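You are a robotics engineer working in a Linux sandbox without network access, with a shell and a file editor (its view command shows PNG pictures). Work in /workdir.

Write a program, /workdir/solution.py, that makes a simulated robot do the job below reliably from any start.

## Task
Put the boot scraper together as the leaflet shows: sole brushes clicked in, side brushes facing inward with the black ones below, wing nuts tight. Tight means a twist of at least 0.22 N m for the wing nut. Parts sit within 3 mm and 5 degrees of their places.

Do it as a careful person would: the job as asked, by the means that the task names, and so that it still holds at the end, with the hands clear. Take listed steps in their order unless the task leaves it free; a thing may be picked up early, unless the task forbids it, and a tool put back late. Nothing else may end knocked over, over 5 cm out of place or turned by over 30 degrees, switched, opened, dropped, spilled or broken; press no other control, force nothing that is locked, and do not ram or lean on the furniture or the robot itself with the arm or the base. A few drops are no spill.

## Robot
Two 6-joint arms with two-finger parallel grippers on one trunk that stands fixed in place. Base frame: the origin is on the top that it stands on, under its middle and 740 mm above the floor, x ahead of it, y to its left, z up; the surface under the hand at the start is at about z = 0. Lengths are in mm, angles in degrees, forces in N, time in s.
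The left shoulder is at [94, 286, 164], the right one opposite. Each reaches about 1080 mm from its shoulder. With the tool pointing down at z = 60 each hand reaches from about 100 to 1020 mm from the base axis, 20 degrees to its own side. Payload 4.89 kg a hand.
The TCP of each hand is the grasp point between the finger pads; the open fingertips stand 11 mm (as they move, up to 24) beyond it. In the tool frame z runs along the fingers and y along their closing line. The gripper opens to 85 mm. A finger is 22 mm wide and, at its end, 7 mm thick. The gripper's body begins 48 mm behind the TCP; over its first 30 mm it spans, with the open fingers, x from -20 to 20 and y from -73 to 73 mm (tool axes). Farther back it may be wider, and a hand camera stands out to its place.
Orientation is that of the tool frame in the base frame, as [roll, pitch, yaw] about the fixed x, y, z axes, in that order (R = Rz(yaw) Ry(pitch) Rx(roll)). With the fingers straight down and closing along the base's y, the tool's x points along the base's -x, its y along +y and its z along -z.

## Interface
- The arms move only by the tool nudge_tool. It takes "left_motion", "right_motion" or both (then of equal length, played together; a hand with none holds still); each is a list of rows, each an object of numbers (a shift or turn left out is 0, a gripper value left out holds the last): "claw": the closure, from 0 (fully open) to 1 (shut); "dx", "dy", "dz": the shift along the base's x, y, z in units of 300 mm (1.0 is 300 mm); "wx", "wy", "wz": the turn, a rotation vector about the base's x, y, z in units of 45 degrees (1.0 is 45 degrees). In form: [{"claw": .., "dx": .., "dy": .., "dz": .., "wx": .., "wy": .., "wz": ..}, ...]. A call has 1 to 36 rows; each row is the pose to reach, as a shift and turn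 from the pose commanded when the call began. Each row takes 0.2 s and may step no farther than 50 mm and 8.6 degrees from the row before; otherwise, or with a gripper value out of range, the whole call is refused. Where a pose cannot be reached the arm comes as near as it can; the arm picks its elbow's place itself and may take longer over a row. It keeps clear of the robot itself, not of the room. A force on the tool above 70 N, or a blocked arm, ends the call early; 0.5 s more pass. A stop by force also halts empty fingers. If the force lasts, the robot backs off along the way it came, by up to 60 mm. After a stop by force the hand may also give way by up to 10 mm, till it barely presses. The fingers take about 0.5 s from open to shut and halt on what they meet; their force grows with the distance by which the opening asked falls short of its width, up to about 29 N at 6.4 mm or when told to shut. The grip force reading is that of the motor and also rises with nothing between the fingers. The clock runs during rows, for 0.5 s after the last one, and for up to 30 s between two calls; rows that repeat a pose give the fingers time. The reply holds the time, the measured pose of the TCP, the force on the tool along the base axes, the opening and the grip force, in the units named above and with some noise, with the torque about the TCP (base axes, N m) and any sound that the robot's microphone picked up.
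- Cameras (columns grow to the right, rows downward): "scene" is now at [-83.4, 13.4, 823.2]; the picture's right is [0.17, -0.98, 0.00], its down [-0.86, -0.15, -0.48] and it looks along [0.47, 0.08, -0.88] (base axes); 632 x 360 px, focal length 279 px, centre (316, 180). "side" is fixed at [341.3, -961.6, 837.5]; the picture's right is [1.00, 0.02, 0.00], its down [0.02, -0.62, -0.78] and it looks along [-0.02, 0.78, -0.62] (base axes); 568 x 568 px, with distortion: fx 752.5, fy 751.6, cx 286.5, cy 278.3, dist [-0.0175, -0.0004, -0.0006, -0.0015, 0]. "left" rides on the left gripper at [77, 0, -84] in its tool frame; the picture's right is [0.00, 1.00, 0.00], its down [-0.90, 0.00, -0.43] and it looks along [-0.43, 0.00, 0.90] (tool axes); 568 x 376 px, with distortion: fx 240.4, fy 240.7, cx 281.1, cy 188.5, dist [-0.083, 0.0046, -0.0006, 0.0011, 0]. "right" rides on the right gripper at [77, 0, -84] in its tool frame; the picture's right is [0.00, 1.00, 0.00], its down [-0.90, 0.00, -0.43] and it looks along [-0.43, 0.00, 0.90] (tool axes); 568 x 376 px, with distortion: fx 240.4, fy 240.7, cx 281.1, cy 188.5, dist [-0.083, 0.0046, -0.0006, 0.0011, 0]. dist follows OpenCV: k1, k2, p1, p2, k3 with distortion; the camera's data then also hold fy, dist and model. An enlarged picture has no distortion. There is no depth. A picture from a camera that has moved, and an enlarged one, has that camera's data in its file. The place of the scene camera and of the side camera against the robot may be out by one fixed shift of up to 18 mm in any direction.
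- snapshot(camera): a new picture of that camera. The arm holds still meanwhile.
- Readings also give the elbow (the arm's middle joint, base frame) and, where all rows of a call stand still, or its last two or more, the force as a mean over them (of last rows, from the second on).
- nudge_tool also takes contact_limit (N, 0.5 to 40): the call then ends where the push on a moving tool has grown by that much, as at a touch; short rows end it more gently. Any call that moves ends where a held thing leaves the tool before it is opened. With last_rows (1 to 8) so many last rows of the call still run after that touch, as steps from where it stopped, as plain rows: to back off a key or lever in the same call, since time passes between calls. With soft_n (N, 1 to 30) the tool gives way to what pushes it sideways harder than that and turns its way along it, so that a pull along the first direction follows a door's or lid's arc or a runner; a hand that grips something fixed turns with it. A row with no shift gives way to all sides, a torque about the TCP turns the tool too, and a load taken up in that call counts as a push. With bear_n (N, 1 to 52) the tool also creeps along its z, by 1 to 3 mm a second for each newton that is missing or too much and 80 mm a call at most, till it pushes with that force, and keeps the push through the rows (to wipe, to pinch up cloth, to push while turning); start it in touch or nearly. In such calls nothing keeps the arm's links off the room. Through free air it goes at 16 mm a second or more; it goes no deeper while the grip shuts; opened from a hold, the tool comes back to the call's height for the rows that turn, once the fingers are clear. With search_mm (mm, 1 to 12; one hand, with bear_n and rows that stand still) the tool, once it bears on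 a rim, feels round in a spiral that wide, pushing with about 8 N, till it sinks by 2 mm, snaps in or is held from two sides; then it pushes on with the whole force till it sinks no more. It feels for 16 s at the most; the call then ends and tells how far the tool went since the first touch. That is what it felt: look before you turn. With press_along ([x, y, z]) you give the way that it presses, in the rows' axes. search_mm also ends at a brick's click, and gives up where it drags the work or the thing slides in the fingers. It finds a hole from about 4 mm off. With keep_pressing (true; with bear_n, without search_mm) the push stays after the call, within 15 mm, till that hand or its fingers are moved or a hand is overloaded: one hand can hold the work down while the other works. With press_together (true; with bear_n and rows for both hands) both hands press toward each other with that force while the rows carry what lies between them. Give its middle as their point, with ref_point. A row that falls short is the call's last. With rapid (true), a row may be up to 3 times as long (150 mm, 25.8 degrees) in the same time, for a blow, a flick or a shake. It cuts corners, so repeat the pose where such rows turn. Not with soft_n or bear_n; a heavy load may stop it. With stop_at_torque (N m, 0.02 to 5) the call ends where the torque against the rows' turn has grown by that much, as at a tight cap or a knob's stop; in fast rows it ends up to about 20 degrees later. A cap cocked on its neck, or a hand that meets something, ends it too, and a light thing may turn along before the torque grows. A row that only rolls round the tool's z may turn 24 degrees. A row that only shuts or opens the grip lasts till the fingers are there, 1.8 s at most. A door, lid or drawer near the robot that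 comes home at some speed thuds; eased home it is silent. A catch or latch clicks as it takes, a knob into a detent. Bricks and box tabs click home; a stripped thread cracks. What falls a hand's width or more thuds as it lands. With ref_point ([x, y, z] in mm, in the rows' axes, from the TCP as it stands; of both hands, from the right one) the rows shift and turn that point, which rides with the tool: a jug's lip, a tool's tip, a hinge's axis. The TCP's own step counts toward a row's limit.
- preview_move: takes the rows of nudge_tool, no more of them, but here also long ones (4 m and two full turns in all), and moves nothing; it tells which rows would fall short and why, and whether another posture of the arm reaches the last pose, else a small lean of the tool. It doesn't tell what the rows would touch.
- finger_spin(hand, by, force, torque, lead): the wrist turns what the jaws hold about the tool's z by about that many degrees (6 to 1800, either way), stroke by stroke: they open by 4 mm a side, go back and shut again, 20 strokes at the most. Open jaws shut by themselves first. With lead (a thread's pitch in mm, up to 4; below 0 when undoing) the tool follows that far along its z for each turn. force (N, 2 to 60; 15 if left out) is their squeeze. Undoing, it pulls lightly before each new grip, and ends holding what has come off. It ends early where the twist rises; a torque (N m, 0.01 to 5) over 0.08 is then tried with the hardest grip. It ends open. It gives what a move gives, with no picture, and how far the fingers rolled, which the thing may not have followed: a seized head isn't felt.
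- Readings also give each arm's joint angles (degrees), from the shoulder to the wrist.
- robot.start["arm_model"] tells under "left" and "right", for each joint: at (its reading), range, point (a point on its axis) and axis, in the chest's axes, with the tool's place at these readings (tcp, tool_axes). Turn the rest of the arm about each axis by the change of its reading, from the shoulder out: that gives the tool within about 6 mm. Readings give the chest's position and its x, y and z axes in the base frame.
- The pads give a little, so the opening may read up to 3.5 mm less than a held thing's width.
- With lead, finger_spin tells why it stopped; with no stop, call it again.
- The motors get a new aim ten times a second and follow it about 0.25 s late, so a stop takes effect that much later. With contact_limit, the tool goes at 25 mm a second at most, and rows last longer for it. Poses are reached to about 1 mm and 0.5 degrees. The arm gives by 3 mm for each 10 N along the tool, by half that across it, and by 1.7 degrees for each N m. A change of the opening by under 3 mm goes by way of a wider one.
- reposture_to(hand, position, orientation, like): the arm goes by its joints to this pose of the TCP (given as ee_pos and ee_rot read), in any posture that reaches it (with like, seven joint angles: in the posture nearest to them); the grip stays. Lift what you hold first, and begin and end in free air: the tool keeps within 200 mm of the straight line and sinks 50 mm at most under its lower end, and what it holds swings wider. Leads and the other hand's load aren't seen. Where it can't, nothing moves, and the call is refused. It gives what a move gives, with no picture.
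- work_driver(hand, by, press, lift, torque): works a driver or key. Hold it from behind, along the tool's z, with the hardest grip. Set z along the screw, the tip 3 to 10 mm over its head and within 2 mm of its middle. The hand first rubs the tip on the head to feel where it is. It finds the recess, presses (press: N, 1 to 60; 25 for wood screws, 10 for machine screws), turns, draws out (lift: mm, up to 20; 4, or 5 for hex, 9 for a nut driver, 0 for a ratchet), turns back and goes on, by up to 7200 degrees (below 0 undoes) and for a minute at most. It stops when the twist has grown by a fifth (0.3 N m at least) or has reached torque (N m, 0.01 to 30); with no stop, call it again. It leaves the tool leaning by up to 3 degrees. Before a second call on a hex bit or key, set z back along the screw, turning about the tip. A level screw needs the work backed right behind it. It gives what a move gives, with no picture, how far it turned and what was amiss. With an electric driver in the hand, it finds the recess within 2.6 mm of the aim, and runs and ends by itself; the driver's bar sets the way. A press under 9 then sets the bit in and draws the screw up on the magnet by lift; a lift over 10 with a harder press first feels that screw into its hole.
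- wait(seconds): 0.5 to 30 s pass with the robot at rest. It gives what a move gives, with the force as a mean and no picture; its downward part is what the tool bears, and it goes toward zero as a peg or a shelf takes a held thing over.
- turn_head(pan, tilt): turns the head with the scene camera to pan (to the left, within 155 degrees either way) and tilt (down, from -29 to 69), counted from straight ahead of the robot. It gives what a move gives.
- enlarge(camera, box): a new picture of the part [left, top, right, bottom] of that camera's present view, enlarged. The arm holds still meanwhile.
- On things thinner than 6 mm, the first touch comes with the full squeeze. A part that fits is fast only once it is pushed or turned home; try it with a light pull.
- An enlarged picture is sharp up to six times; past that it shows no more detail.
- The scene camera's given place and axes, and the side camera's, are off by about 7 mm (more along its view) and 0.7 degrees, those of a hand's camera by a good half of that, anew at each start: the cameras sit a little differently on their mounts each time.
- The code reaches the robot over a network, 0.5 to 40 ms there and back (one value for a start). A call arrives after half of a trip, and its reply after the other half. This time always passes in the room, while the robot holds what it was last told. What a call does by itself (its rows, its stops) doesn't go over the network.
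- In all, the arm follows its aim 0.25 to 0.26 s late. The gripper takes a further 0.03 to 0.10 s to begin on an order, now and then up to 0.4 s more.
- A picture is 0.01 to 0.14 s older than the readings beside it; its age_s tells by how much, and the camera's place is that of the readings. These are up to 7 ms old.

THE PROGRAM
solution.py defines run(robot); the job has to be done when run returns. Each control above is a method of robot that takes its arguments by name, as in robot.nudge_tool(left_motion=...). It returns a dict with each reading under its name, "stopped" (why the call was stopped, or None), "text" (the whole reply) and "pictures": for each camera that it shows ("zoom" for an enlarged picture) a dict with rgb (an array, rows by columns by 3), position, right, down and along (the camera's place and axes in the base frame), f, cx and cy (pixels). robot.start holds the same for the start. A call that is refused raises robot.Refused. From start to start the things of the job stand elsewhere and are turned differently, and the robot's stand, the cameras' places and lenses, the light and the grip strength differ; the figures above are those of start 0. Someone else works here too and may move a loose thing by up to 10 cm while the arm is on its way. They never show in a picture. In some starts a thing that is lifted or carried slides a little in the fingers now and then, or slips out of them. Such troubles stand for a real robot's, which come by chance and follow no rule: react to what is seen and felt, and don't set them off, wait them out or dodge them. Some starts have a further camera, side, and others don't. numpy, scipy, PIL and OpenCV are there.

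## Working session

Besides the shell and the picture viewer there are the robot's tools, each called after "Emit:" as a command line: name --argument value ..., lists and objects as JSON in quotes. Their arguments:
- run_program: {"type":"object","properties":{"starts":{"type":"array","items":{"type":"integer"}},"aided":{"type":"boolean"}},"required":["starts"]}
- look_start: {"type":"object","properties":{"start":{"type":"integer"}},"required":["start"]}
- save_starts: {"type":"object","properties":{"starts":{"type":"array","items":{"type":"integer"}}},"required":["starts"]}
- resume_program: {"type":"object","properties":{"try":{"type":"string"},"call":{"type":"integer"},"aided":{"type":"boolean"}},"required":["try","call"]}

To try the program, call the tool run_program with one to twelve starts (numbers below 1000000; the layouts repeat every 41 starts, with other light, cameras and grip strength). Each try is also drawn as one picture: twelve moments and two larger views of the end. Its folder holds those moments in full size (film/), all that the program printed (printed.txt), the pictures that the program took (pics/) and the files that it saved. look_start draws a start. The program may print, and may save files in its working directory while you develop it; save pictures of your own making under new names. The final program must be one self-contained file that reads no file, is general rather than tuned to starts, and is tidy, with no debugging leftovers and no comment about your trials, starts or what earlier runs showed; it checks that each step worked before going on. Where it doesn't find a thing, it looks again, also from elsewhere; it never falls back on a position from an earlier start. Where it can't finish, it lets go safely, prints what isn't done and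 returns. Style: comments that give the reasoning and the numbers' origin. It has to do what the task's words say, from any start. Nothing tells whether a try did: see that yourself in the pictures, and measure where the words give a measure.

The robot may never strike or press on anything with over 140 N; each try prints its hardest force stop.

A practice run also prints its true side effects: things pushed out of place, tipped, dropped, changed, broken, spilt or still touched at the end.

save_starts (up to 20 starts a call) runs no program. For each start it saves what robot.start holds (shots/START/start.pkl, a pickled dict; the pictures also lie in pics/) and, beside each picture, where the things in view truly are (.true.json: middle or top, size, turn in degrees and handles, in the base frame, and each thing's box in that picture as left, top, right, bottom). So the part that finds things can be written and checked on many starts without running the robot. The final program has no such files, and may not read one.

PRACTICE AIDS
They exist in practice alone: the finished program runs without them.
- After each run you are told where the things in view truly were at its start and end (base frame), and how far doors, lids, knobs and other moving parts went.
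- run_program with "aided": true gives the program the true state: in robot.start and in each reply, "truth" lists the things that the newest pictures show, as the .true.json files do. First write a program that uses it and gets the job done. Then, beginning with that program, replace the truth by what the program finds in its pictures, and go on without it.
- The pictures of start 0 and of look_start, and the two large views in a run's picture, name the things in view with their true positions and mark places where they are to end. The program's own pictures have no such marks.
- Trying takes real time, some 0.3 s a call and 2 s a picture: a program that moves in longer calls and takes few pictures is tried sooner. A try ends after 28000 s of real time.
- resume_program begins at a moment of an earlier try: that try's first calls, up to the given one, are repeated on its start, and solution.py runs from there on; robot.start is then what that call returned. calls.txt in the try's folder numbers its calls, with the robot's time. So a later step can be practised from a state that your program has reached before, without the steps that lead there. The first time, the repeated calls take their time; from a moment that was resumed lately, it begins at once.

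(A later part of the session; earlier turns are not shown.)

```bash
cd /workdir; cat src/p91_handle.py
```

```text
# ---------------------------------------------------------------- handling parts

def pick_up(grip, part):
    hand, room = grip.hand, grip.hand.room
    hand.travel(at_height(grip.pose(part), TRAVEL_Z), grip.opening)
    if not part.astray:  # such a one has just been looked at
        if not hand.creep(grip.pose(part) + lift(LOOK_RISE)):
            hand.shunned.append(hand.pose)
            raise PartLost(f"something is in the way over the {part.kind.name}", part)
        seen = inspect(hand, part)
        room.exchange(part, seen)
        part = seen
    pose = grip.pose(part)
    if way_down_gap(hand, pose, grip.opening, room.boxes(without=part))[0] <= 0:
        raise Trouble(f"the {part.kind.name} needs another grip")
    askew = grip.askew or part.astray
    try:
        hand.settle(at_height(pose, min(pose[2] + part.kind.height + 4, TRAVEL_Z)), 1.0)
        if not part.astray:
            hand.settle(pose)
        elif not hand.creep(pose, 4):  # what it lies on is in the way; the tips go deeper as they shut
            hand.follow(hand.pose + lift(1 + fingertip(grip.width) - fingertip(grip.opening)))
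        hand.hold(1, 0)
        if hand.width < 3 or (abs(hand.width - grip.width) > 4 and not askew):
            raise Trouble(f"the fingers did not close on the {part.kind.name}")
    except Trouble as trouble:
        hand.shunned.append(pose)
        room.fumbles += 1
        raise PartLost(str(trouble), part) from trouble
    room.exchange(part)
    room.fumbles = 0
    # The pads centre the part and line it up; only its place along them is left to chance.
    along = (hand.pose - pose)[:2] @ heading(part.yaw + grip.local[5]) * heading(grip.local[5])
    local = grip.level + np.r_[along, hand.pose[2] - pose[2], 0, 0, 0]
    hand.grip = replace(grip, local=local, width=hand.width, askew=askew)
    if not (grip.local[3:5].any() or askew or part.kind is SOLE):  # a sole's shadow blurs its ends
        along, across, score = seen_in_hand(hand)
        if score > LEAST_FIT[part.kind]:
            hand.grip.shift(along)
            # What shows beside the middle between the pads is an error of the camera's place.
            hand.camera.mount[0] -= 0.5 * np.clip(across, -1, 1)
    hand.lift_out()


def seen_in_hand(hand):
    """Where the carried part shows, against where it is taken to be: along, across, and the fit."""
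    part = hand.grip.part(hand.pose)
    seen = measure(hand.zoom(part.corners(8)), part, OUTLINES[part.kind], (5, 3), TURN_REACH[part.kind])
    return np.r_[(seen.xy - part.xy) @ about_z(hand.pose[5])[:2, :2], seen.score]


def put_down(hand, places=None):
    """Puts the carried part on the table, if it can at a spot from which it gets to one of the places."""
    room, clutter_before = hand.room, list(hand.room.clutter)
    places = places or [place for place in room.empty_places() if place.kind is hand.grip.kind.standing]
    # How early it may touch: one held askew may hang low, and surely does if it touches early at two spots.
    for hang in (45 if hand.grip.askew else 14, 14 + hand.grip.kind.length * 0.6, 14 + hand.grip.kind.length):
        way = best_spot(hand.grip, places)
        if way is None:  # then a spot at which it has touched early will have to do
            room.clutter = list(clutter_before)
            way = best_spot(hand.grip, places)
        if way is None:
            break
        hand.grip, spot = way
        pose = hand.grip.pose(spot)
        hand.travel(at_height(pose, TRAVEL_Z))
        if hand.creep(pose + lift(15), 4):
            hand.follow([pose + lift(height) for height in np.arange(14, -40, -1.5)], contact_limit=3)
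        if hand.pose[2] < pose[2] + hang:
            if hand.pose[2] > pose[2] + 14:
                room.clutter = clutter_before
            hand.sink(pose[2] + 2, 5)
            room.loose.append(replace(spot, score=1.0, astray=hand.grip.askew))
            hand.let_go()
            hand.line(hand.aim - np.r_[20 * tool_axes(hand.aim)[:, 2], 0, 0, 0], step=3)  # a finger may be under it
            hand.rise()
            return
        room.clutter.append(spot.box())
        hand.grip = replace(hand.grip, askew=True)
        hand.rise()
    raise Trouble(f"there is no room to put the {hand.grip.kind.name} down")


def set_aside(hands, parts, places=None):
    """Moves the part that is easiest to get at to a better spot. Tells if any could be got at."""
    picks = [(grip, part) for part in parts if (grip := easiest_grip(hands, part))]
    if picks:
        grip, part = min(picks, key=lambda pick: pick[0].cost)
        pick_up(grip, part)
        put_down(grip.hand, places)
    return bool(picks)


def shove(hands, part):
    """Pushes a part with shut fingers to where it is easier to grip. Tells if there was such a way."""
    room = hands[0].room
    room.exchange(part)  # once pushed, it is not in the way where it is now
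    way = next((way for way in shoves(hands, part) if way[0].route(way[0].aim, at_height(way[1], TRAVEL_Z))), None)
    room.loose.append(part)
    if way is None:
        return False
    hand, start, end, goal = way
    hand.travel(at_height(start, TRAVEL_Z), 0)
    hand.shunned.append(start)
    if not hand.creep(start, 4):
        hand.follow(hand.pose + lift(2))
    hand.creep(at_height(end, hand.aim[2]), 8)
    room.exchange(part, replace(goal, xy=goal.xy + (hand.pose - end)[:2], astray=True))
    room.fumbles = 0
    hand.line(hand.pose + 5 * (start - end) / stride(start - end))
    hand.rise()
    return True


def towed(base, stud, pull):
    """The base at moments of a pull on one stud. It turns as if all its weight rubbed 85 from its middle."""
    track = [base]
    for step in [pull / 6] * 6:
        across = norm(stud) * heading(base.yaw + direction(stud) + 90)
        turn = across @ step / (85 ** 2 + stud @ stud)
        base = replace(base, xy=base.xy + step - turn * across, yaw=base.yaw + np.degrees(turn))
        track.append(base)
    return track


def parts_on_track(room, track):
    return [part for part in room.loose if box_distance(on_table(part.spine()[:, :2]), [base.box() for base in track])
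            .min() < part.kind.width / 2 + 5]


def best_pull(hands, z):
    """The stud, pull, hand and yaw that bring the base into reach with the least ado."""
    room, pulls = hands[0].room, []
    for distance, stud, aside in itertools.product((20, 32, 45, 60, 80, 100, 120), STUDS, (0, -30, 30, -55, 55)):
        pull = distance * heading(room.base.yaw + direction(stud) + aside)
        track = towed(room.base, stud, pull)
        turn = abs(track[-1].yaw - room.base.yaw)
        if turn < 20 and box_distance(track[-1].corners(), room.furniture() + room.clutter).min() > 3:
            pulls.append((distance + abs(aside) / 4 + 50 * len(parts_on_track(room, track)), stud, pull, track[-1]))
    for _, stud, pull, goal in sorted(pulls, key=lambda pull: pull[0]):
        if not out_of_reach(hands, goal, 8):
            boxes = room.furniture() + room.scraper(STUDS[norm(STUDS - stud) > 0])
            ends = [base.points([*stud, 0]) for base in (room.base, goal)]
            ways = [(min(way_down_gap(hand, hand.arm.unwound([make_pose(xy, z, yaw) for xy in ends]), 30, boxes)),
                     hand, yaw) for hand in hands for yaw in ANY_YAW]
            if ways := [way for way in ways if way[0] >= GRIP_GAP]:
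                # Best of all, a finger pushes the stud with its face.
                facing = max(ways, key=lambda way: min(way[0], 20) - 8 * abs(pull @ heading(way[2])) / norm(pull))
                return stud, pull, *facing[1:]
    raise Trouble("there is no place for the base at which the arms can work")


def pull_base(hands):
    """Pulls the base by a stud to where the arms can work at all its places, or clears the way for that."""
    room = hands[0].room
    # Half way up the stud the fingertips are above the soles, and the palm is above the stud's top.
    stack = [place.z + place.kind.height for place in room.filled if place.kind in (SLEEVE, BLACK, YELLOW)]
    z = max([50] + stack) + 2 + fingertip(8)
    stud, pull, hand, yaw = best_pull(hands, z)
    track = towed(room.base, stud, pull)
    if in_the_way := parts_on_track(room, track):
        swept = [base.box() for base in track]
        room.clutter += swept
        try:
            if not (set_aside(hands, in_the_way) or shove(hands, in_the_way[0])):
                raise Trouble("a part that cannot be got at lies in the way of the base")
        finally:
            room.clutter = [shape for shape in room.clutter if shape not in swept]
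        return

    locate_base(hand, hand.arm.unwound(make_pose(room.base.points([*stud, 0]), TRAVEL_Z, yaw)))
    if norm(room.base.xy - track[0].xy) < 5:
        pose = hand.arm.unwound(make_pose(room.base.points([*stud, 0]), z, yaw))
        hand.travel(at_height(pose, TRAVEL_Z), 30)
        hand.settle(at_height(pose, STUD_TOP + 30), 1.0)
        hand.settle(pose)
        hand.hold(1, 0)
        # The base takes 20 N to slide, under which the arm gives by 6 mm and sags. Left to that,
        # it would press the base's feet down till they stick; 7 N upward is far from tipping it.
        hand.hold(4, bear_n=7, press_along=[0, 0, 1])
        start = hand.pose
        hand.line(start + np.r_[pull * (1 + 6 / norm(pull)), 0, 0, 0, 0], step=1.5, bear_n=7, press_along=[0, 0, 1])
        hand.aim = hand.pose
        hand.hold(1, 30)
        room.base = towed(room.base, stud, (hand.pose - start)[:2])[-1]
        hand.rise()
        locate_base(hand, hand.aim)


# ---------------------------------------------------------------- fitting parts

# Height of a part's underside just before it meets the base: fences 19, slots 33, studs 100.4.
ENTRY = {SOLE: 23.0, BAR: 36.0, **dict.fromkeys((SLEEVE, BLACK, YELLOW, NUT), STUD_TOP + 3)}
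# A part that shows farther than this from its place in the fingers is gripped anew. Sleeves find their way anyhow.
MOST_SLIDE = {SOLE: 4.0, BAR: 1.2, SLEEVE: 4.0, BLACK: 1.2, YELLOW: 1.2, NUT: 1.8}
PITCH = 1.25  # of the M8 studs
TIGHT = 0.38  # N m; 0.22 is asked, a reading strays by 0.05, and the thread bears 0.9


def line_up(hand, place, yaw):
    """Takes the carried part to just above its place, and returns the pose at which it is home."""
    room = hand.room
    locate_base(hand, at_height(hand.grip.pose(place.on(room.base, yaw)), TRAVEL_Z))
    home = hand.grip.pose(place.on(room.base, yaw))
    if way_down_gap(hand, home, place.kind.opening, room.furniture())[0] <= 0:
        raise Trouble("the base has moved out of this hand's reach")
    if stride(at_height(home, TRAVEL_Z) - hand.aim) > 10:
        hand.travel(at_height(home, TRAVEL_Z))
    entry = lift(ENTRY[place.kind] - place.z)
    hand.settle(home + entry + lift(6), 1.0)
    along = seen_in_hand(hand)[0]
    if abs(along) > MOST_SLIDE[place.kind]:
        raise Trouble(f"the {place.kind.name} has slid in the fingers")
    if place.kind is SOLE:  # against the dark plate its end shows well, though by half a mm too short
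        hand.grip.shift(along + 0.5)
        home = hand.grip.pose(place.on(room.base, yaw))
    hand.settle(home + entry)
    return home


def click_in(hand):
    """A sole brush snaps in under 8 N, or under 16 N if its ramps have to guide it."""
    room, before = hand.room, hand.room.heard
    for force in (2, 5, 10, 16):
        hand.hold(6, bear_n=force)
        heard = room.heard[len(before):]
        if force >= 10 and heard.rfind("snap") > heard.rfind("pop"):
            room.heard = before
            return True
    return False


def slide_in(hand, home):
    """Lowers a long part into its slots or over its studs. Where it catches, it is tried a little aside."""
    way = 1
    for attempt, shift in enumerate([(0, 0), (1, 0), (-1, 0), (0, 1), (0, -1), (2, 0), (-2, 0)]):
        if attempt:
            aside = about_z(home[5])[:2, :2] @ shift * 0.9 * way
            goal = np.r_[home[:2] + aside, hand.pose[2] + 2.5, home[3:]]
            hand.follow(goal)
            hand.correct(goal)
        # 3 N on one end would turn it in the fingers; the last edge to catch on lies 20 below the first.
        past = max(home[2], home[2] + ENTRY[hand.grip.kind] - hand.grip.part(home).z - 28)
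        if hand.sink(past, 2.2) < 3.5 and hand.sink(home[2], 4) < 3.5:
            return True
        if not attempt:  # away from the end that the moment shows to bear
            way = np.sign(hand.moment[:2] @ heading(home[5] + 90)) or 1
    return False


def thread_on(hand):
    """Lowers a sleeve until the gripper's body, 48 behind the TCP, is just over the stud."""
    end = STUD_TOP - 48 + 3
    for width in (2, 3, 4):
        if hand.sink(end, 5) < 2:
            return True
        hand.hold(2, bear_n=5, search_mm=width)
    return hand.sink(end, 5) < 2


def start_nut(hand):
    """Sets the nut on the stud's tip and gives it half a turn, which takes up the thread."""
    hand.hold(10, bear_n=2.5)
    nut = hand.grip.part(hand.pose)
    hand.follow([hand.grip.pose(replace(nut, yaw=nut.yaw - turn)) for turn in np.linspace(0, 178, 24)],
                bear_n=3, stop_at_torque=0.3)
    return hand.tug()


def tighten(hand, first):
    """Turns the started nut down in strokes of half a turn, each from the pose first, until it is tight."""
    nut = Thing(NUT, first[:2], 0)
    for stroke in range(1, 19):
        start = first - lift(stroke * PITCH / 2)
        hand.hold(1, 50)  # wider than the wings
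        hand.roll(start[5] - hand.aim[5])
        hand.settle(start, 0.8)
        hand.hold(1, 0)
        if hand.width < NUT.width - 5:
            raise PartLost("the wing nut is not between the fingers", nut)
        if hand.roll(-180, PITCH / 2, stop_at_torque=0.2):
            continue
        twists = [0]
        while hand.aim[5] > start[5] - 180:  # at rest the reading is a mean, and a true one
            hand.follow([hand.aim - [0, 0, 0, 0, 0, 5]] * 4)
            twists.append(hand.moment[2])
            if np.mean(twists[-2:]) > TIGHT:
                if stroke < 7:  # it has 6.5 mm to go, which is ten strokes
                    hand.room.faults.append("a wing nut binds before it is down")
                return
    raise PartLost("the wing nut has not taken up the thread", nut)


def fit(hand, place, yaw):
    room, kind = hand.room, place.kind
    home = line_up(hand, place, yaw)
    entry = hand.aim
    if kind is SOLE:
        done = click_in(hand)
    elif kind is NUT:
        done = start_nut(hand)
    else:
        done = thread_on(hand) if kind is SLEEVE else slide_in(hand, home)
    if not done:
        raise Trouble(f"the {kind.name} did not go home")
    if kind is NUT:
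        nut = hand.grip.part(hand.pose)
        first = make_pose(nut.xy, STUD_TOP - 0.9 + hand.grip.local[2], entry[5])
        hand.grip = None
        tighten(hand, first)
        hand.hold(1, 50)
    else:
        hand.let_go()
    room.filled.append(place)
    hand.rise()


def press_on(hands, place):
    """Presses on the part at a place with the fingertips. Tells if it then has its height."""
    room, kind = hands[0].room, place.kind
    ways = [(gap, hand, yaw) for hand in hands for yaw, gap in fitting_gaps(hand, place, room.base).items()
            if (yaw - place.yaws[0]) % 180 == 90 * (kind is SOLE) or kind is SLEEVE]
    _, hand, yaw = max(ways, key=lambda way: way[0])
    width = 11 if kind is SLEEVE else 0  # astride the stud
    middle = [0, -13.5 * (kind in (BLACK, YELLOW)), kind.height + fingertip(width)]  # between a side brush's holes

    def on_top():
        top = place.on(room.base).points(middle)
        return hand.arm.unwound(make_pose(top, top[2], room.base.yaw + yaw))

    locate_base(hand, at_height(on_top(), TRAVEL_Z))
    hand.travel(at_height(on_top(), TRAVEL_Z), width)
    if hand.creep(at_height(on_top(), STUD_TOP + 55), 3):
        hand.correct(at_height(on_top(), STUD_TOP + 55), 1.0)
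        hand.creep(on_top() + lift(8), 3)
    if hand.sink(on_top()[2] - 6, 4) < 12 and kind is SOLE:
        hand.hold(6, bear_n=18)
        hand.hold(3, bear_n=4)
    above = hand.pose[2] - on_top()[2]
    hand.rise()
    return abs(above) < (1.5 if kind is SOLE else 3)


def press_home(hands, part):
    """If a part has fallen onto an empty place of its own, presses it home. Tells if that worked."""
    room = hands[0].room
    for place in room.empty_places():
        if part.kind is not NUT and place.holds(part, room.base) and press_on(hands, place):
            room.exchange(part)
            room.filled.append(place)
            return True
    return False


def reseat_soles(hands):
    """Presses the sole brushes in again after one has been heard to pop out."""
    room = hands[0].room
    for place in [place for place in room.filled if place.kind is SOLE]:
        if not press_on(hands, place):
            room.filled.remove(place)
            room.loose.append(replace(place.on(room.base), score=1.0, astray=True))
    room.heard = ""
```

```bash
cd /workdir; cat src/p4_hand.py
```

```text
# ---------------------------------------------------------------- hands

TRAVEL_Z = 180.0  # TCP height at which any held part clears the studs with room to spare
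MARGIN = 14.0  # kept between an arm and the room; long rows stray by up to 8 mm
SIGHT = 13.0  # the middle of the view that the fingers leave free lies this far off the tool's z
NOTHING = np.zeros((0, 4))
ALL_ROUND = np.arange(0, 360, 3)
HEEL = 6  # its place among an arm's spheres; those before it make up the shoulder


def finger_points(width):
    """Outline of the two fingers in the tool frame: 22 mm wide, 7 mm thick at the tip."""
    rings = [(0, 11, 7), (6, 11, 12.5), (20, 11, 13.5), (33, 12, 17), (42, 14, 32), (62, 20, 36)]
    return np.array([[[x * half, side * min(width / 2 + y * thick, 73), fingertip(width) - back]
                      for back, half, thick in rings for x in (-1, 0, 1) for y in (0, 1)]
                     for side in (-1, 1)])


class Hand:
    """One arm: its readings, its motions and its camera."""

    def __init__(self, robot, side, room):
        self.robot, self.side, self.room = robot, side, room
        start = robot.start
        self.arm = Linkage(np.add(start["arm_model"][side]["point"][0], start["chest position"]))
        self.camera = Camera()
        self.other = None
        self.grip = None  # on the part that it carries
        self.shunned = []  # poses at which something went wrong
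        self.read(start)
        self.first_pose = self.pose
        self.aim = self.pose  # the pose commanded, from which rows are counted
        # Berths lie high above the own shoulder, where the other arm passes underneath; the first is the best.
        self.berths = np.array([make_pose(self.arm.shoulder[:2] + 270 * heading(turn + 22 * self.arm.inward), 620, turn)
                                for turn in -self.arm.inward * np.arange(0, 121, 20)])
        self.berth, self.parked = self.berths[0], False

    def read(self, reply):
        self.reply = reply
        axes = Rotation.from_euler("xyz", reply[self.side + "_ee_rot"], degrees=True).as_matrix()
        self.pose = self.arm.unwound(pose_from(reply[self.side + "_ee_pos"], axes))
        self.heel = direction(self.arm.spheres(self.pose)[0][0, HEEL] - self.arm.shoulder)
        self.force = np.array(reply[self.side + "_wrist_force"], float)
        self.moment = np.array(reply[self.side + "_moment"], float)
        self.width = reply[self.side + "_gripper_width"]

    # -- single calls

    def ask(self, control, **arguments):
        try:
            reply = control(**arguments)
        except self.robot.Refused as refusal:
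            raise Trouble(f"a call was refused: {refusal}") from refusal
        self.room.heard += " ".join(line for line in reply.get("text", "").splitlines() if line.startswith("heard"))
        return reply

    def follow(self, poses, width=None, **options):
        """One call through the poses. Returns whether it ran to its end."""
        poses = np.atleast_2d(poses)
        shifts = (poses[:, :3] - self.aim[:3]) / 300
        turns = rotation_vector(tool_axes(poses) @ tool_axes(self.aim).T) / 45
        rows = [dict(zip(("dx", "dy", "dz", "wx", "wy", "wz"), row.tolist())) for row in np.c_[shifts, turns]]
        if width is not None:
            rows[0]["claw"] = float(1 - width / 85)
        self.read(self.ask(self.robot.nudge_tool, **{self.side + "_motion": rows}, **options))
        self.parked = False
        stopped, goal = bool(self.reply["stopped"]), self.arm.unwound(poses[-1])
        if "bear_n" in options:  # the tool has crept down, and a search has led it sideways too
            goal = self.pose if "search_mm" in options else at_height(goal, self.pose[2])
        if not stopped and stride(self.pose - goal) > 25:
            self.shunned.append(goal)
            stopped = True
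        # The commanded pose drifts off the sum of the rows; where nothing pushes, the reading tells it.
        self.aim = self.pose if stopped or norm(self.force) < 4 else goal
        self.check_grip()
        return not stopped

    def check_grip(self):
        grip = self.grip
        if grip is None or self.width > max(grip.width - 5, 2):
            return
        self.grip = None
        self.hold(3)  # time for empty fingers to shut
        if self.width < 2:
            raise PartLost(f"the {grip.kind.name} has slipped out of the fingers", grip.part(self.pose))
        self.grip = replace(grip, width=self.width, askew=True)
        if not grip.askew:
            raise Trouble(f"the {grip.kind.name} has turned in the fingers")

    def hold(self, rows=1, width=None, **options):
        return self.follow([self.aim] * rows, width, **options)

    def line(self, goal, width=None, step=45.0, ease=False, **options):
        """A straight move. The arm strays the more the longer its last rows, so ease shortens them."""
        start = self.aim
        length = stride(goal - start)
        step /= 1 + max(norm(start[3:5]), norm(goal[3:5])) / 200  # in a tilted tool, changes of tilt and yaw add up
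        rests, last = [0.0], 1.0 if ease else step
        while rests[-1] + last < length:
            rests.append(rests[-1] + last)
            last = min(1.5 * last, step)
        poses = [goal + (start - goal) * rest / max(length, 1e-9) for rest in reversed(rests)]
        # 20 rows turn by less than half a turn, beyond which a rotation vector is ambiguous.
        return all(self.follow(poses[i:i + 20], width, **options) for i in range(0, len(poses), 20))

    def creep(self, goal, force=7.0):
        """A slow, straight move among things, which ends at a touch. Returns whether it got there."""
        return self.line(self.arm.unwound(goal), step=10, ease=True, contact_limit=force)

    def settle(self, goal, tolerance=0.55):
        if self.creep(goal):
            self.correct(goal, tolerance)
            if self.force[2] < 4:
                return
        raise Trouble("the hand met something")

    def correct(self, goal, tolerance=0.55):
        """The aim has steps of 1 mm and 0.5 degrees; this mends it by the readings, but not against a push."""
        goal = self.arm.unwound(goal)
        for _ in range(10):
            error = goal - self.pose
            worst = max(np.abs((error[:3] @ tool_axes(goal))[:2]).max(), abs(error[2]) / 2,
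                        np.abs(error[3:]).max() * 1.75)
            if worst < tolerance or max(norm(self.force[:2]), self.force[2]) > 4:
                break
            self.follow(self.aim + 0.7 * error)

    def roll(self, angle, drop=0.0, **options):
        """Turns about the tool's own axis, for which a row allows 24 degrees."""
        count = int(abs(angle) / 23) + 1
        return self.follow(self.aim + np.outer(np.arange(1, count + 1) / count, [0, 0, -drop, 0, 0, angle]), **options)

    def sink(self, z, force):
        """Lets the tool bear down with a force, till it is at a height or sinks no more.

        Returns how far it stays above that height. It sinks by 1.8 mm a second for each newton.
        """
        before = np.inf
        while z + 1.5 < self.pose[2] < before - 0.5:
            before = self.pose[2]
            self.hold(int(np.clip((before - z) / (0.36 * force) - 1, 2, 12)), bear_n=force, press_along=[0, 0, -1])
        return self.pose[2] - z

    def tug(self):
        """Whether what is in the fingers stays where it is under a light pull."""
        return not self.follow([self.pose + lift(0.5 * i) for i in range(1, 11)], contact_limit=2.5)

    def let_go(self):
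        self.grip = None
        self.hold(1, min(self.width + 8, 85))

    def rise(self, z=TRAVEL_Z):
        """Straight up, slowly at first, since the fingers may be between things."""
        start = self.aim
        heights = start[2] + np.cumsum(np.minimum(2 * 1.25 ** np.arange(35), 45))
        if z > start[2]:
            self.follow([at_height(start, h) for h in heights[heights < z]] + [at_height(start, z)])

    def lift_out(self):
        """Rises with a part. One that lies under the bulge of a shoulder is first drawn aside."""
        if self.grip.askew and not self.creep(self.aim + lift(8), 12):
            part = self.grip.part(self.pose)
            self.shunned.append(self.pose)
            self.let_go()
            raise PartMissing(f"what the fingers hold does not come up like a {part.kind.name}", part)
        shifts = np.pad(np.r_[[[0, 0]], ring(12), ring(25), ring(40), ring(60)], ((0, 0), (0, 4)))
        furniture = self.room.furniture()
        ways = [np.linspace(start + lift(40), at_height(start, TRAVEL_Z), 6) for start in self.aim + shifts]
        gaps = np.array([self.room_left(way, boxes=furniture, fingers=False).min() for way in ways])
        shift = shifts[np.argmax(np.minimum(gaps, 1) - 0.05 * norm(shifts))]
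        if shift.any():
            self.creep(self.aim + shift + lift(15))
        self.rise()

    # -- free ways

    def room_left(self, poses, load=None, boxes=None, other=None, fingers=True):
        """Least gap at each pose between this arm and everything else, its own limits included."""
        poses = np.atleast_2d(poses)
        if load is None:
            load = NOTHING if self.grip is None else self.grip.load()
        centres, radii, slack = self.arm.spheres(poses)
        others, other_radii, _ = self.other.arm.spheres(self.other.berth if other is None else other)
        # The arms keep about 20 mm between these spheres by themselves, and stop there.
        heights = (centres[..., 2] - radii)[:, HEEL + 1:]
        gaps = [slack, sphere_gap(centres[:, HEEL:], radii[HEEL:], others, other_radii) - 22,
                heights[:, :-4].min(1),  # the table
                heights[:, :-10].min(1) - 65]  # the links keep above all that stands on it
        boxes = self.room.boxes() if boxes is None else boxes
        moving = slice(HEEL + 1, None if fingers else -4)
        gaps.append((box_distance(centres[:, moving], boxes) - radii[moving]).min(1))
        if len(load):
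            carried, corners = from_tool(poses, load[:, :3]), 1.4 * load[:, 3]
            gaps += [(box_distance(carried, boxes) - load[:, 3]).min(1),
                     sphere_gap(carried, corners, centres[:, :30], radii[:30]),  # up to the wrist
                     sphere_gap(carried, corners, others, other_radii)]
        gaps = np.min(gaps, 0)
        swings = wrap(direction(centres[:, HEEL] - self.arm.shoulder) - self.heel)
        gaps[(-swings > self.free_swing(-1, boxes)) | (swings > self.free_swing(1, boxes))] = -20
        for shunned in self.shunned:  # and all that lies under it
            alike = stride((shunned - poses) * [1, 1, 0, 1, 1, 1]) < 10
            gaps[alike & (poses[:, 2] < shunned[2] + 10)] = 0
        return gaps

    def free_swing(self, way, boxes):
        """How far the arm can swing one way round before its heel closes in on a box."""
        turns = np.arange(0, 181, 2)
        gaps = self.arm.heel_gaps(self.heel + way * turns, boxes)
        return turns[1:][gaps[1:] <= min(3, gaps[0])].min(initial=181) - 1

    def route(self, start, goal, other=None):
        """The corners of a short, clear way, or None."""
        ends = start, goal = self.arm.unwound([start, goal])
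        boxes = self.room.boxes()
        tight = np.maximum(self.room_left(ends, None, boxes, other), -15) - 3

        def clear(poses):
            # Near an end that lies closer to something, the margin grows from what is there.
            needed = np.minimum(MARGIN, (tight + 0.1 * stride(poses[:, None] - ends)).min(1))
            return self.room_left(poses, None, boxes, other) >= needed

        def joins(a, b):
            return clear(np.linspace(a, b, int(stride(b - a) / 20) + 2)[1:]).all()

        if joins(start, goal):
            return [goal]
        middle = (start + goal) / 2
        spots = [start[:2], goal[:2], middle[:2]] + [
            self.arm.shoulder[:2] + reach * heading(angle * self.arm.inward)
            for reach, angle in itertools.product((260, 360, 470), (-30, -5, 20, 45, 70))]
        turns = [start[3:], goal[3:], middle[3:], start[3:] * UP, goal[3:] * UP]
        stops = self.arm.unwound([np.r_[xy, z, turn] for xy, z, turn in
                                  itertools.product(spots, (200, 270, 350, 450, 560), turns)])
        stops = np.unique(stops[clear(stops)].round(1), axis=0)
        # Ways grow from both ends, by way of the stops with the least detour first, till they meet.
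        trees = [[start]], [[goal]]
        for stop in sorted(stops, key=lambda stop: (stride(stop - ends) + 0.3 * norm((stop - ends)[:, :3])).sum()):
            links = [next((way for way in tree[:1] + sorted(tree[1:], key=lambda way: stride(way[-1] - stop))[:3]
                           if joins(way[-1], stop)), None) for tree in trees]
            if all(links):
                way, corners = links[0] + [stop] + links[1][::-1], [0]
                while corners[-1] < len(way) - 1:  # leaves out the corners that are not needed
                    corners.append(next((i for i in range(len(way) - 1, corners[-1] + 1, -1)
                                         if joins(way[corners[-1]], way[i])), corners[-1] + 1))
                return [way[i] for i in corners[1:]]
            for tree, link in zip(trees, links):
                tree += [link + [stop]] if link else []
        return None

    def travel(self, goal, width=None):
        """Goes to a pose in free air by a clear way, the other arm having made room."""
        self.other.park()
        self._travel(goal, width, self.other.pose)

    def park(self):
        if not self.parked:
            self.berth = self.berths[self.first_clear(self.berths, range(len(self.berths))) or 0]
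            self._travel(self.berth, None, self.other.pose)
            self.parked = True

    def _travel(self, goal, width, other):
        way = self.route(self.aim, goal, other)
        if way is None:
            raise Trouble(f"no clear way for the {self.side} arm")
        for corner in way:
            needed = stride(corner - self.aim) > 4 or width is not None
            if needed and not self.line(corner, width, ease=self.room_left(corner)[0] < 2 * MARGIN):
                raise Trouble(f"the {self.side} arm was held up on its way")
            width = None

    def first_clear(self, poses, costs):
        """The cheapest of some poses in free air at which the arm is clear, or None."""
        order = np.argsort(costs)
        for chunk in np.array_split(order, len(order) // 60 + 1):
            clear = chunk[self.room_left(poses[chunk]) >= MARGIN + 4]
            if len(clear):
                return clear[0]
        return None

    def viewpoint(self, target, distance, lowest=TRAVEL_Z, slant=(0, 0)):
        """A pose from which the camera sees a point from above, slanting by so many degrees toward x and y.

        Returns the pose that the room allows and by how many degrees it is off that view, or None.
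        """
        ways = np.array(list(itertools.product(range(-180, 180, 20), (-24, -12, 0, 12, 24), range(-36, 37, 12))))
        poses = np.array([make_pose((0, 0), 0, yaw, SIGHT + lean, roll) for yaw, lean, roll in ways])
        sight = np.array([-np.sin(np.radians(SIGHT)), 0, np.cos(np.radians(SIGHT))])
        poses[:, :3] = target - tool_axes(poses) @ (CAMERA_AT + distance * sight)
        poses[:, 2] = np.maximum(poses[:, 2], lowest)
        poses = self.arm.unwound(poses)
        rays = from_tool(poses, CAMERA_AT[None])[:, 0] - target
        off = norm(np.degrees(rays[:, :2] / norm(rays)[:, None]) - slant)
        best = self.first_clear(poses, off + 0.1 * np.abs(poses[:, 5] - self.pose[5]))
        return None if best is None else (poses[best], off[best])

    # -- pictures

    def picture_from(self, data, pose=None):
        """A picture with the places marked in which the arms and the own fingers hide the table."""
        pose = self.pose if pose is None else pose
        picture = Picture(data, self.camera)
        centres, radii, _ = self.arm.spheres(pose)
        picture.hide_spheres(centres[0, :-13], radii[:-13] + 12)  # the last 13 are the hand itself
        centres, radii, _ = self.other.arm.spheres(self.other.pose)
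        picture.hide_spheres(centres[0], radii + 12)
        for finger in from_tool(pose, finger_points(self.width).reshape(-1, 3)).reshape(2, -1, 6, 3):
            for lower, upper in zip(finger, finger[1:]):
                picture.hide(np.r_[lower, upper])
        picture.hide(from_tool(pose, np.array(list(itertools.product((-20, 20), (-73, 73), (-46, -62))))))  # the body
        return picture

    def view(self, pose):
        """What the camera would take in at a pose, as a picture whose colours mean nothing."""
        data = self.robot.start["pictures"][self.side]
        turn = tool_axes(pose) @ tool_axes(self.first_pose).T
        moved = {axis: turn @ data[axis] for axis in ("right", "down", "along")}
        moved["position"] = pose[:3] + turn @ (data["position"] - self.first_pose[:3])
        return self.picture_from({**data, **moved}, pose)

    def snapshot(self):
        return self.picture_from(self.ask(self.robot.snapshot, camera=self.side)["pictures"][self.side])

    def zoom(self, points):
        """An enlarged picture that takes in the points, as far as they lie in the camera's view."""
        view = self.view(self.pose)
        size = np.array(view.rgb.shape[1::-1], float)
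        pixels = np.clip(view.project(np.reshape(points, (-1, 3))), 0, size)
        low, high = pixels.min(0), pixels.max(0)
        extent = np.minimum(np.maximum(high - low, size / 6), size)  # sharp up to six times
        low = np.clip((low + high - extent) / 2, 0, size - extent)
        cutout = [int(value) for value in np.r_[low, low + extent]]
        return self.picture_from(self.ask(self.robot.enlarge, camera=self.side, box=cutout)["pictures"]["zoom"])
```

```bash
cd /workdir; cat src/p8_grip.py src/p92_job.py
```

```text
# ---------------------------------------------------------------- choosing grips

GRIP_GAP = 2.0  # least gap beside the fingers and the arm on the slow way down
LOOK_RISE = 70.0  # over its grip, where the fingers clear the highest part, the hand looks at a part


@dataclass
class Grip:
    hand: Hand
    kind: Kind
    local: np.ndarray  # the hand's pose in the part's own frame
    opening: float
    width: float  # of the part between the pads
    level: np.ndarray  # local once the part has lined up with the pads
    cost: float = 0.0
    askew: bool = False  # the part may not be the way up that it is taken to be
    righted: "Grip" = None  # the same grip once the hand has turned a lying part up

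    def pose(self, thing):
        """The hand's pose when the part is where the thing is."""
        tilt = about_z(thing.yaw)[:2, :2] @ self.local[3:5]
        return self.hand.arm.unwound(np.r_[thing.points(self.local[:3]), tilt, self.local[5] + thing.yaw])

    def part(self, pose):
        """Where the part is when the hand has that pose."""
        yaw = pose[5] - self.local[5]
        foot = pose[:3] - about_z(yaw) @ self.local[:3]
        return Thing(self.kind, foot[:2], yaw, foot[2])

    def shift(self, along):
        """Takes note that the part sits so much farther along the pads."""
        self.local = self.local - np.r_[along * heading(self.local[5]), 0, 0, 0, 0]

    def load(self):
        """The part as a row of spheres in the tool frame."""
        sizes = np.array([self.kind.length, self.kind.width, self.kind.height])
        _, thick, long = np.sort(sizes)
        row = np.outer(spread((long - thick) / 2, int(np.ceil(long / thick))), np.eye(3)[sizes.argmax()])
        return np.c_[(row + sizes[2] / 2 * UP - self.local[:3]) @ tool_axes(self.local), np.full(len(row), thick / 2)]


# How a tipped part is turned one step back. For each: how it lies afterwards; a point of the pads
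# (toward their lower corner, back from their tips); the point of the part that this holds, before
# and after; and ways for the hand's yaw, lean and roll, before and after, that keep its camera and
# its fingers' corners just clear of the table.
# Brushes fall the rest of the way; a sole brush can come to rest on its ramp at 45 degrees. A lying
# nut is 90 to 122 degrees from upright, is taken by the tips of its wings, and comes to stand from 24.
# The bar would need a finger under it to be rolled up, so it goes by way of standing on end.
ROLL_OVER = [((0, 0, 0), (0, 0, 57)), ((180, 0, 0), (180, 0, -57))]
ROLL_EITHER_WAY = list(itertools.product([(0, 0, 0), (180, 0, 0)], [(0, 0, -55), (180, 0, 55)]))
RIGHTING = {
    LYING[SOLE]: (SOLE, (0, 0), (0, 0, 24), (0, 8, 28), ROLL_OVER),
    UPSIDE_DOWN[SOLE]: (LYING[SOLE], (0, 0), (0, 0, 24), (0, 8, 28), ROLL_OVER),
    **{ways[kind]: (kind, (0, 0), (0, 0, 38), (0, -3, 32), ROLL_EITHER_WAY)
       for ways in (LYING, UPSIDE_DOWN) for kind in (BLACK, YELLOW)},
    LYING[SLEEVE]: (SLEEVE, (6.5, 6), (0, 5, 9), (0, 0, 19), [((270, -40), (270, 50)), ((90, 50), (90, -40))]),
    LYING[NUT]: (NUT, (9, 3), (0, 5, 4), (0, 4, 18.5), [((270, -43), (270, 55)), ((90, 55), (90, -43))]),
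    UPSIDE_DOWN[NUT]: (LYING[NUT], (0, 0), (0, 0, 12), (0, 4, 12),
                       [((0, 0, 0), (0, 0, 30)), ((180, 0, 0), (180, 0, -30))]),
    LYING[BAR]: (BAR_ON_END, (8, 3), (0, 0, 5.7), (0, -0.3, 65),
                 [((yaw, lean), (90, lean + 90)) for yaw in (0, 180) for lean in (-30, -20)]),
    BAR_ON_END: (BAR, (0, 8), (4.5, 0, 75), (-10, 0, 25.5), [((0, lean), (0, lean - 90)) for lean in (60, 70)]),
}


def righting_grips(hand, kind):
    result, (low, back), before, after, ways = RIGHTING[kind]
    for way in ways:
        yaw, lean = way[0][:2]
        width = kind.length if yaw % 180 else kind.width
        pad = [-np.sign(lean) * low, 0, fingertip(width) - back]
        first, last = (make_pose((0, 0), 0, *turn) for turn in way)
        first[:3], last[:3] = before - tool_axes(first) @ pad, after - tool_axes(last) @ pad
        righted = Grip(hand, result, last, width + 8, width, last, askew=True)
        yield Grip(hand, kind, first, width + 16, width, first, -100, righted=righted)


def grips(hand, kind, upright):
    """Ways to hold a part. To be fitted it is held upright at its middle, else any way will do.

    For a tipped part, the ways that turn it back count as upright.
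    """
    if kind.tipped_from:
        yield from righting_grips(hand, kind)
    leans, heights = (0, -12, 12, -24, 24, -36, 36, 48), (kind.tips, kind.height - 9)
    # Each way is a yaw, a shift along the pads and across them, a lean, a roll and a height of the tips.
    if upright:
        yaws = () if kind.tipped_from else ANY_YAW if kind is SLEEVE else (0, 180)
        ways = [(yaw, 0, 0, 0, 0, kind.tips) for yaw in yaws]
    elif kind.length > 100:
        shifts = (0, -15, 15, -30, 30, 10 - kind.length / 2, kind.length / 2 - 10)
        ways = itertools.product((0, 180), shifts, (0,), leans, (0, -8, 8, -15, 15, -23, 23, -30, 30), heights)
    else:
        ways = [*itertools.product(ANY_YAW, (0, -7, 7), (0,), leans, (0,), heights),
                *itertools.product(ANY_YAW, (0, -7, 7), (-3, 3), (0,), (0,), heights)]
    for yaw, shift, aside, lean, roll, height in ways:
        # Unless it is round, the part turns till two of its sides lie against the pads.
        squared = yaw if kind is SLEEVE else 90 * round(yaw / 90)
        width = kind.length if squared % 180 == 90 else kind.width
        # The fingers' lowest corner stays clear of the table, and the higher finger must get a hold.
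        leaning, rolling, turning = np.abs(np.sin(np.radians([lean, roll, yaw - squared])))
        span = width * np.sqrt(1 - rolling ** 2) + kind.height * rolling + kind.length * turning / 2
        tips = max(height, 2.5 + 11 * leaning + (span / 2 + 4) * rolling)
        if tips - 8 * leaning + width / 2 * rolling > kind.height - 6 or (roll and abs(lean) > 12):
            continue
        local, level = make_pose((0, 0), 0, yaw, lean, roll), make_pose((0, 0), 0, squared, lean)
        for pose in local, level:
            pose[:3] = np.r_[shift * heading(pose[5]), tips + 8] - (fingertip(width) - 8) * tool_axes(pose)[:, 2]
        local[:2] += aside * heading(yaw + 90)
        cost = abs(lean) + abs(shift) + 10 * abs(aside) + 2 * abs(roll) + abs(yaw - squared)
        cost += 45 * (kind is NUT and width > kind.width)
        # Pads whose edge passes over a nut's hub, which is 10 high, get hold of its wings alone.
        high = height > kind.tips or (kind is NUT and tips + shift * np.tan(np.radians(lean)) > 9.5)
        askew = bool(roll or aside or abs(yaw - squared) > 15 or abs(shift) > kind.length / 4 or high)
        for spare in (kind.opening - kind.width, 7):
            yield Grip(hand, kind, local, min(round(span) + spare, 85), width, level,
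                       cost + 60 * high + kind.opening - kind.width - spare, askew)


def way_down_gap(hand, poses, opening, boxes, load=NOTHING):
    """Least gap round the arm and round the fingers on the way straight down to each pose."""
    poses = np.atleast_2d(poses)
    gaps = box_distance(from_tool(poses, finger_points(opening).reshape(-1, 3)), boxes).min(1)
    for share in (0, 0.25, 0.5, 1):
        left = gaps > 0
        if left.any():
            on_the_way = poses[left] + np.outer(TRAVEL_Z - poses[left, 2], lift(share))
            gaps[left] = np.minimum(gaps[left], hand.room_left(on_the_way, load, boxes, fingers=False))
    return gaps


def tightness(gap):
    return 5 * max(12 - gap, 0)


def clear_grips(hand, part, upright):
    """The grips with which the hand gets at a part where it lies and sees it, the best first."""
    boxes, clear = hand.room.boxes(without=part), []
    least = GRIP_GAP / 4 if part.astray else GRIP_GAP  # one that has fallen into a gap is felt for
    options = list(grips(hand, part.kind, upright))
    for opening in {grip.opening for grip in options}:
        group = [grip for grip in options if grip.opening == opening]
        poses = np.array([grip.pose(part) for grip in group])
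        sights = np.linspace(from_tool(poses, CAMERA_AT[None])[:, 0] + LOOK_RISE * UP, part.points(UP), 12)
        in_view = part.astray | (box_distance(sights, hand.room.furniture()).min(0) > 5)
        clear += [replace(grip, cost=grip.cost + tightness(gap))
                  for grip, gap in zip(group, way_down_gap(hand, poses, opening, boxes) * in_view) if gap >= least]
    return sorted(clear, key=lambda grip: grip.cost)


def easiest_grip(hands, part):
    """The best of all grips that get at a part, or None."""
    best = [grip for hand in hands for grip in clear_grips(hand, part, upright=False)[:1]]
    return min(best, key=lambda grip: grip.cost, default=None)


def shoves(hands, part):
    """Ways to push a part to where it is easier to grip: hand, first and last pose, and the part there."""
    kind, boxes, here = part.kind, hands[0].room.boxes(without=part), easiest_grip(hands, part)
    walls = [shape for shape in boxes if shape[6] > part.z + 8]
    shapes = np.array([make_pose((0, 0), 0, yaw, lean, roll) for yaw, lean, roll in
                       itertools.product(range(0, 360, 30), (0, -20, 20, 40), (0, -20, 20))])
    fingers = from_tool(shapes, finger_points(0).reshape(-1, 3))
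    shapes[:, 2] = part.z + min(kind.height / 3, 5) - fingers[..., 2].min(1)
    low = fingers[..., 2] < fingers[..., 2].min(1, keepdims=True) + kind.height  # where they can meet the part
    for distance, angle in itertools.product((30, 60, 100), range(0, 360, 90 if kind.length > 100 else 45)):
        way = heading(part.yaw + angle)
        track = [replace(part, xy=part.xy + share * distance * way) for share in np.linspace(0, 1, 6)]
        gaps = box_distance([on_table(there.spine()[:, :2]) for there in track], walls).min(1)
        if gaps.min() < min(gaps[0], kind.width / 2) - 2:
            continue
        ahead = (fingers[..., :2] @ way).max(1, where=low, initial=-99)
        behind = ((part.corners()[:, :2] - part.xy) @ way).min() - ahead
        touching = shapes + np.pad(part.xy + np.outer(behind, way), ((0, 0), (0, 4)))
        options = []
        for hand in hands:
            poses = [hand.arm.unwound(touching + np.r_[length * way, 0, 0, 0, 0])
                     for length in (-6, distance / 2, distance)]
            gaps = np.min([way_down_gap(hand, some, 0, boxes) for some in poses], 0)
            options += [(tightness(gap) + norm(start[3:5]), hand, start, end)
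                        for gap, start, end in zip(gaps, poses[0], poses[-1]) if gap >= GRIP_GAP]
        there = options and easiest_grip(hands, track[-1])
        if there and (here is None or there.cost < here.cost - 10):
            yield *min(options, key=lambda option: option[0])[1:], track[-1]


def fitting_gaps(hand, place, base):
    """For each yaw of the hand over the base, the gap that the arm keeps as it fits a part."""
    upright = next(grips(hand, place.kind, upright=True))
    poses = [upright.pose(place.on(base, yaw)) for yaw in ANY_YAW]
    gaps = way_down_gap(hand, poses, place.kind.opening, hand.room.furniture())
    if place.kind is NUT:  # from there, each stroke goes half a turn clockwise
        gaps = np.min([np.roll(gaps, shift) for shift in range(len(ANY_YAW) // 2 + 1)], 0)
    return dict(zip(ANY_YAW, gaps))


def out_of_reach(hands, base, gap):
    """Whether the base has an empty place at which neither hand can work with that gap.

    Nor will it do if an arm's heel cannot swing past the finished scraper.
    """
    finished = [place.box(base) for place in itertools.chain(*STEPS)]
    if any(hand.arm.heel_gaps(ALL_ROUND, finished).min() < gap for hand in hands):
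        return True
    for place in hands[0].room.empty_places():
        yaws = [(yaw + flip) % 360 for yaw in place.yaws for flip in (0, 180)]
        if not any(max(map(fitting_gaps(hand, place, base).get, yaws)) >= gap for hand in hands):
            return True
    return False


def best_fitting(hands, parts, places):
    """The grip, part, place and yaw with which a part is best taken straight to a place, or None."""
    base, ways = hands[0].room.base, []
    for hand in hands:
        picks = [(grip, part) for part in parts for grip in clear_grips(hand, part, upright=True)]
        for place in places if picks else ():
            gaps = fitting_gaps(hand, place, base)
            for (grip, part), yaw in itertools.product(picks, place.yaws):
                gap = gaps[(yaw + grip.local[5]) % 360]
                if gap >= GRIP_GAP:
                    turn = abs(wrap(base.yaw + yaw - part.yaw))
                    cost = grip.cost + tightness(gap) - min(gap, 60) / 6 + 6 * hand.parked + turn / 60
                    ways.append((cost, grip, part, place, yaw))
    return min(ways, key=lambda way: way[0])[1:] if ways else None


def free_spots(room, kind):
    """Where a part could be put down in the kit's half of the table.

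    First come roomy spots near the base, but not so near the robot that the part might roll under it.
    Those with less than 22 round the part come last.
    """
    far, left = room.corner
    spots = [Thing(kind, xy, yaw) for xy in grid(np.arange(120, far - 90, 25), np.arange(left - 880, left - 90, 25))
             for yaw in ((0, 45, 90, 135) if kind.length > 100 else (0,))]
    gaps = box_distance([spot.spine() for spot in spots], room.boxes()).min(1) - kind.width / 2
    costs = [norm(spot.xy - room.base.xy) + 3 * max(190 - spot.xy[0], 0) for spot in spots] - 6 * np.minimum(gaps, 45)
    return [spots[i] for i in np.argsort(costs + 1000 * (gaps < 22)) if gaps[i] > 10]


def clear_spots(grip, least_gap):
    """A choice of the free spots at which the grip can put its part down, the best first."""
    hand, room = grip.hand, grip.hand.room
    turns = (0, 180) if grip.kind.length > 100 else range(0, 360, 45)
    spots = [replace(spot, yaw=spot.yaw + turn) for spot in free_spots(room, grip.kind) for turn in turns]
    for first in range(0, len(spots), 200):
        some = spots[first:first + 200]
        gaps = way_down_gap(hand, [grip.pose(spot) for spot in some], grip.opening, room.boxes(), grip.load())
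        clear = [spot for spot, gap in zip(some, gaps) if gap > least_gap]
        yield from clear[::1 + len(clear) // 15]


def best_spot(held, places):
    """The grip with which a carried part is put down, turned up if it is made for that, and the spot; or None."""
    hands = hand, _ = held.hand, held.hand.other
    turned = replace(held.righted or held, width=held.width)

    def leads_on(spot):
        """Whether the part is well taken up from there for one of the places, or to be turned further."""
        if spot.kind.tipped_from:
            return any(clear_grips(either, spot, upright=True) for either in hands)
        way = best_fitting(hands, [spot], places)
        return way and way[0].cost < 15

    def at_hand(spot):
        grip = easiest_grip(hands, spot)
        return grip and grip.cost < 40

    for grip, gap, suits in ((turned, 12, leads_on), (turned, 4, leads_on), (turned, 4, at_hand),
                             (held, 4, at_hand), (held, GRIP_GAP, bool)):
        for spot in clear_spots(grip, gap):
            if suits(spot) and hand.route(hand.aim, at_height(grip.pose(spot), TRAVEL_Z)):
                return grip, spot
    return None


# ---------------------------------------------------------------- the job

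MOST_TRIES = 25  # steps in a row that fit no part


def make_way(hands, parts, places=None):
    """Moves one of the parts to a better spot, or else something that lies in the way of that."""
    room, shapes = hands[0].room, [part.box() for part in parts]
    neighbours = [other for other in room.loose if all(other is not part for part in parts)
                  and box_distance(other.spine(), shapes).min() < 70]
    if room.fumbles >= 2 and any(shove(hands, part) for part in parts):
        return
    if set_aside(hands, parts, places) or any(shove(hands, part) for part in parts) or set_aside(hands, neighbours):
        return
    # What is only guessed to be in the way is left to the sense of touch next time.
    middles = [part.points(UP) for part in parts]
    room.clutter = [shape for shape in room.clutter if box_distance(middles, [shape]).min() > 30]
    for hand in hands:
        hand.shunned = []
    raise PartLost(f"no {parts[0].kind.name} can be got at", parts[0])


def rescue(hands, part):
    """Takes a part that has gone astray one step nearer to standing on the table, or to its place."""
    seen = look_at_end(hands, part) if part.kind is BAR_ON_END else look_closely(hands, part)
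    hands[0].room.exchange(part, seen)
    if seen.astray and not press_home(hands, seen):
        make_way(hands, [seen])


def advance(hands, places):
    """Fits a part at one of the places, or does what has to be done before that."""
    room, kind = hands[0].room, places[0].kind
    parts = [part for part in room.loose if part.kind is kind]
    strays = [part for part in room.loose if part.astray]
    if strays:
        rescue(hands, max(strays, key=lambda part: part.score))
    elif "pop" in room.heard:
        reseat_soles(hands)
    elif out_of_reach(hands, room.base, GRIP_GAP if room.filled else 5):
        pull_base(hands)
    elif not parts:
        search(hands, kind)
    elif way := best_fitting(hands, parts, places):
        grip, part, place, yaw = way
        pick_up(grip, part)
        fit(grip.hand, place, yaw)
    else:
        make_way(hands, parts, places)


def free_hands(hands):
    """Gets both hands empty and into free air."""
    for hand in hands:
        if hand.grip is not None:
            hand.grip = replace(hand.grip, askew=True)
            if hand.aim[2] < TRAVEL_Z - 10:
                hand.lift_out()
            put_down(hand)
        elif hand.aim[2] < TRAVEL_Z - 5:
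            hand.let_go()
            hand.rise()


def recover(hands, trouble):
    """Frees the hands and looks for what has gone astray."""
    room = hands[0].room
    free_hands(hands)
    if isinstance(trouble, BaseLost):
        room.base = find_base(room, looks(hands, [room.base.xy] + stations(room))) or room.base
    if isinstance(trouble, PartLost):
        part = trouble.part
        room.exchange(part)
        if isinstance(trouble, PartMissing) or (room.fumbles >= 2 and part.score < SURE_MATCH[part.kind]):
            room.let_downs.append(part)
        search(hands, part.kind.standing, part.xy)


def assemble(hands):
    """Goes through the leaflet's steps. A sole brush that has been knocked out is put in again first."""
    room, trouble, tries = hands[0].room, None, 0
    while room.empty_places():
        empty = next(empty for step in STEPS if (empty := [place for place in step if place not in room.filled]))
        done, tries = len(room.filled), tries + 1
        if tries > MOST_TRIES:
            raise Trouble(f"too many tries for the {empty[0].kind.name}")
        try:
            if trouble is not None:
                recover(hands, trouble)
            trouble = None
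            advance(hands, empty)
        except Trouble as newest:
            print(f"{newest}; trying again")
            trouble = newest
        if len(room.filled) > done:
            tries = 0


def run(robot):
    room = Room()
    hands = left, right = Hand(robot, "left", room), Hand(robot, "right", room)
    left.other, right.other = right, left
    try:
        survey(hands)
        assemble(hands)
    except Trouble as trouble:
        print(f"Stopped: {trouble}.")
    try:
        free_hands(hands)
        for hand in hands if room.base else ():
            hand.park()
    except Trouble as trouble:
        print(f"The arms stay where they are: {trouble}.")
    undone = [f"a {place.kind.name} is not fitted" for place in room.empty_places()] + room.faults
    print(f"Not done: {'; '.join(undone)}." if undone else "The boot scraper is put together.")
```

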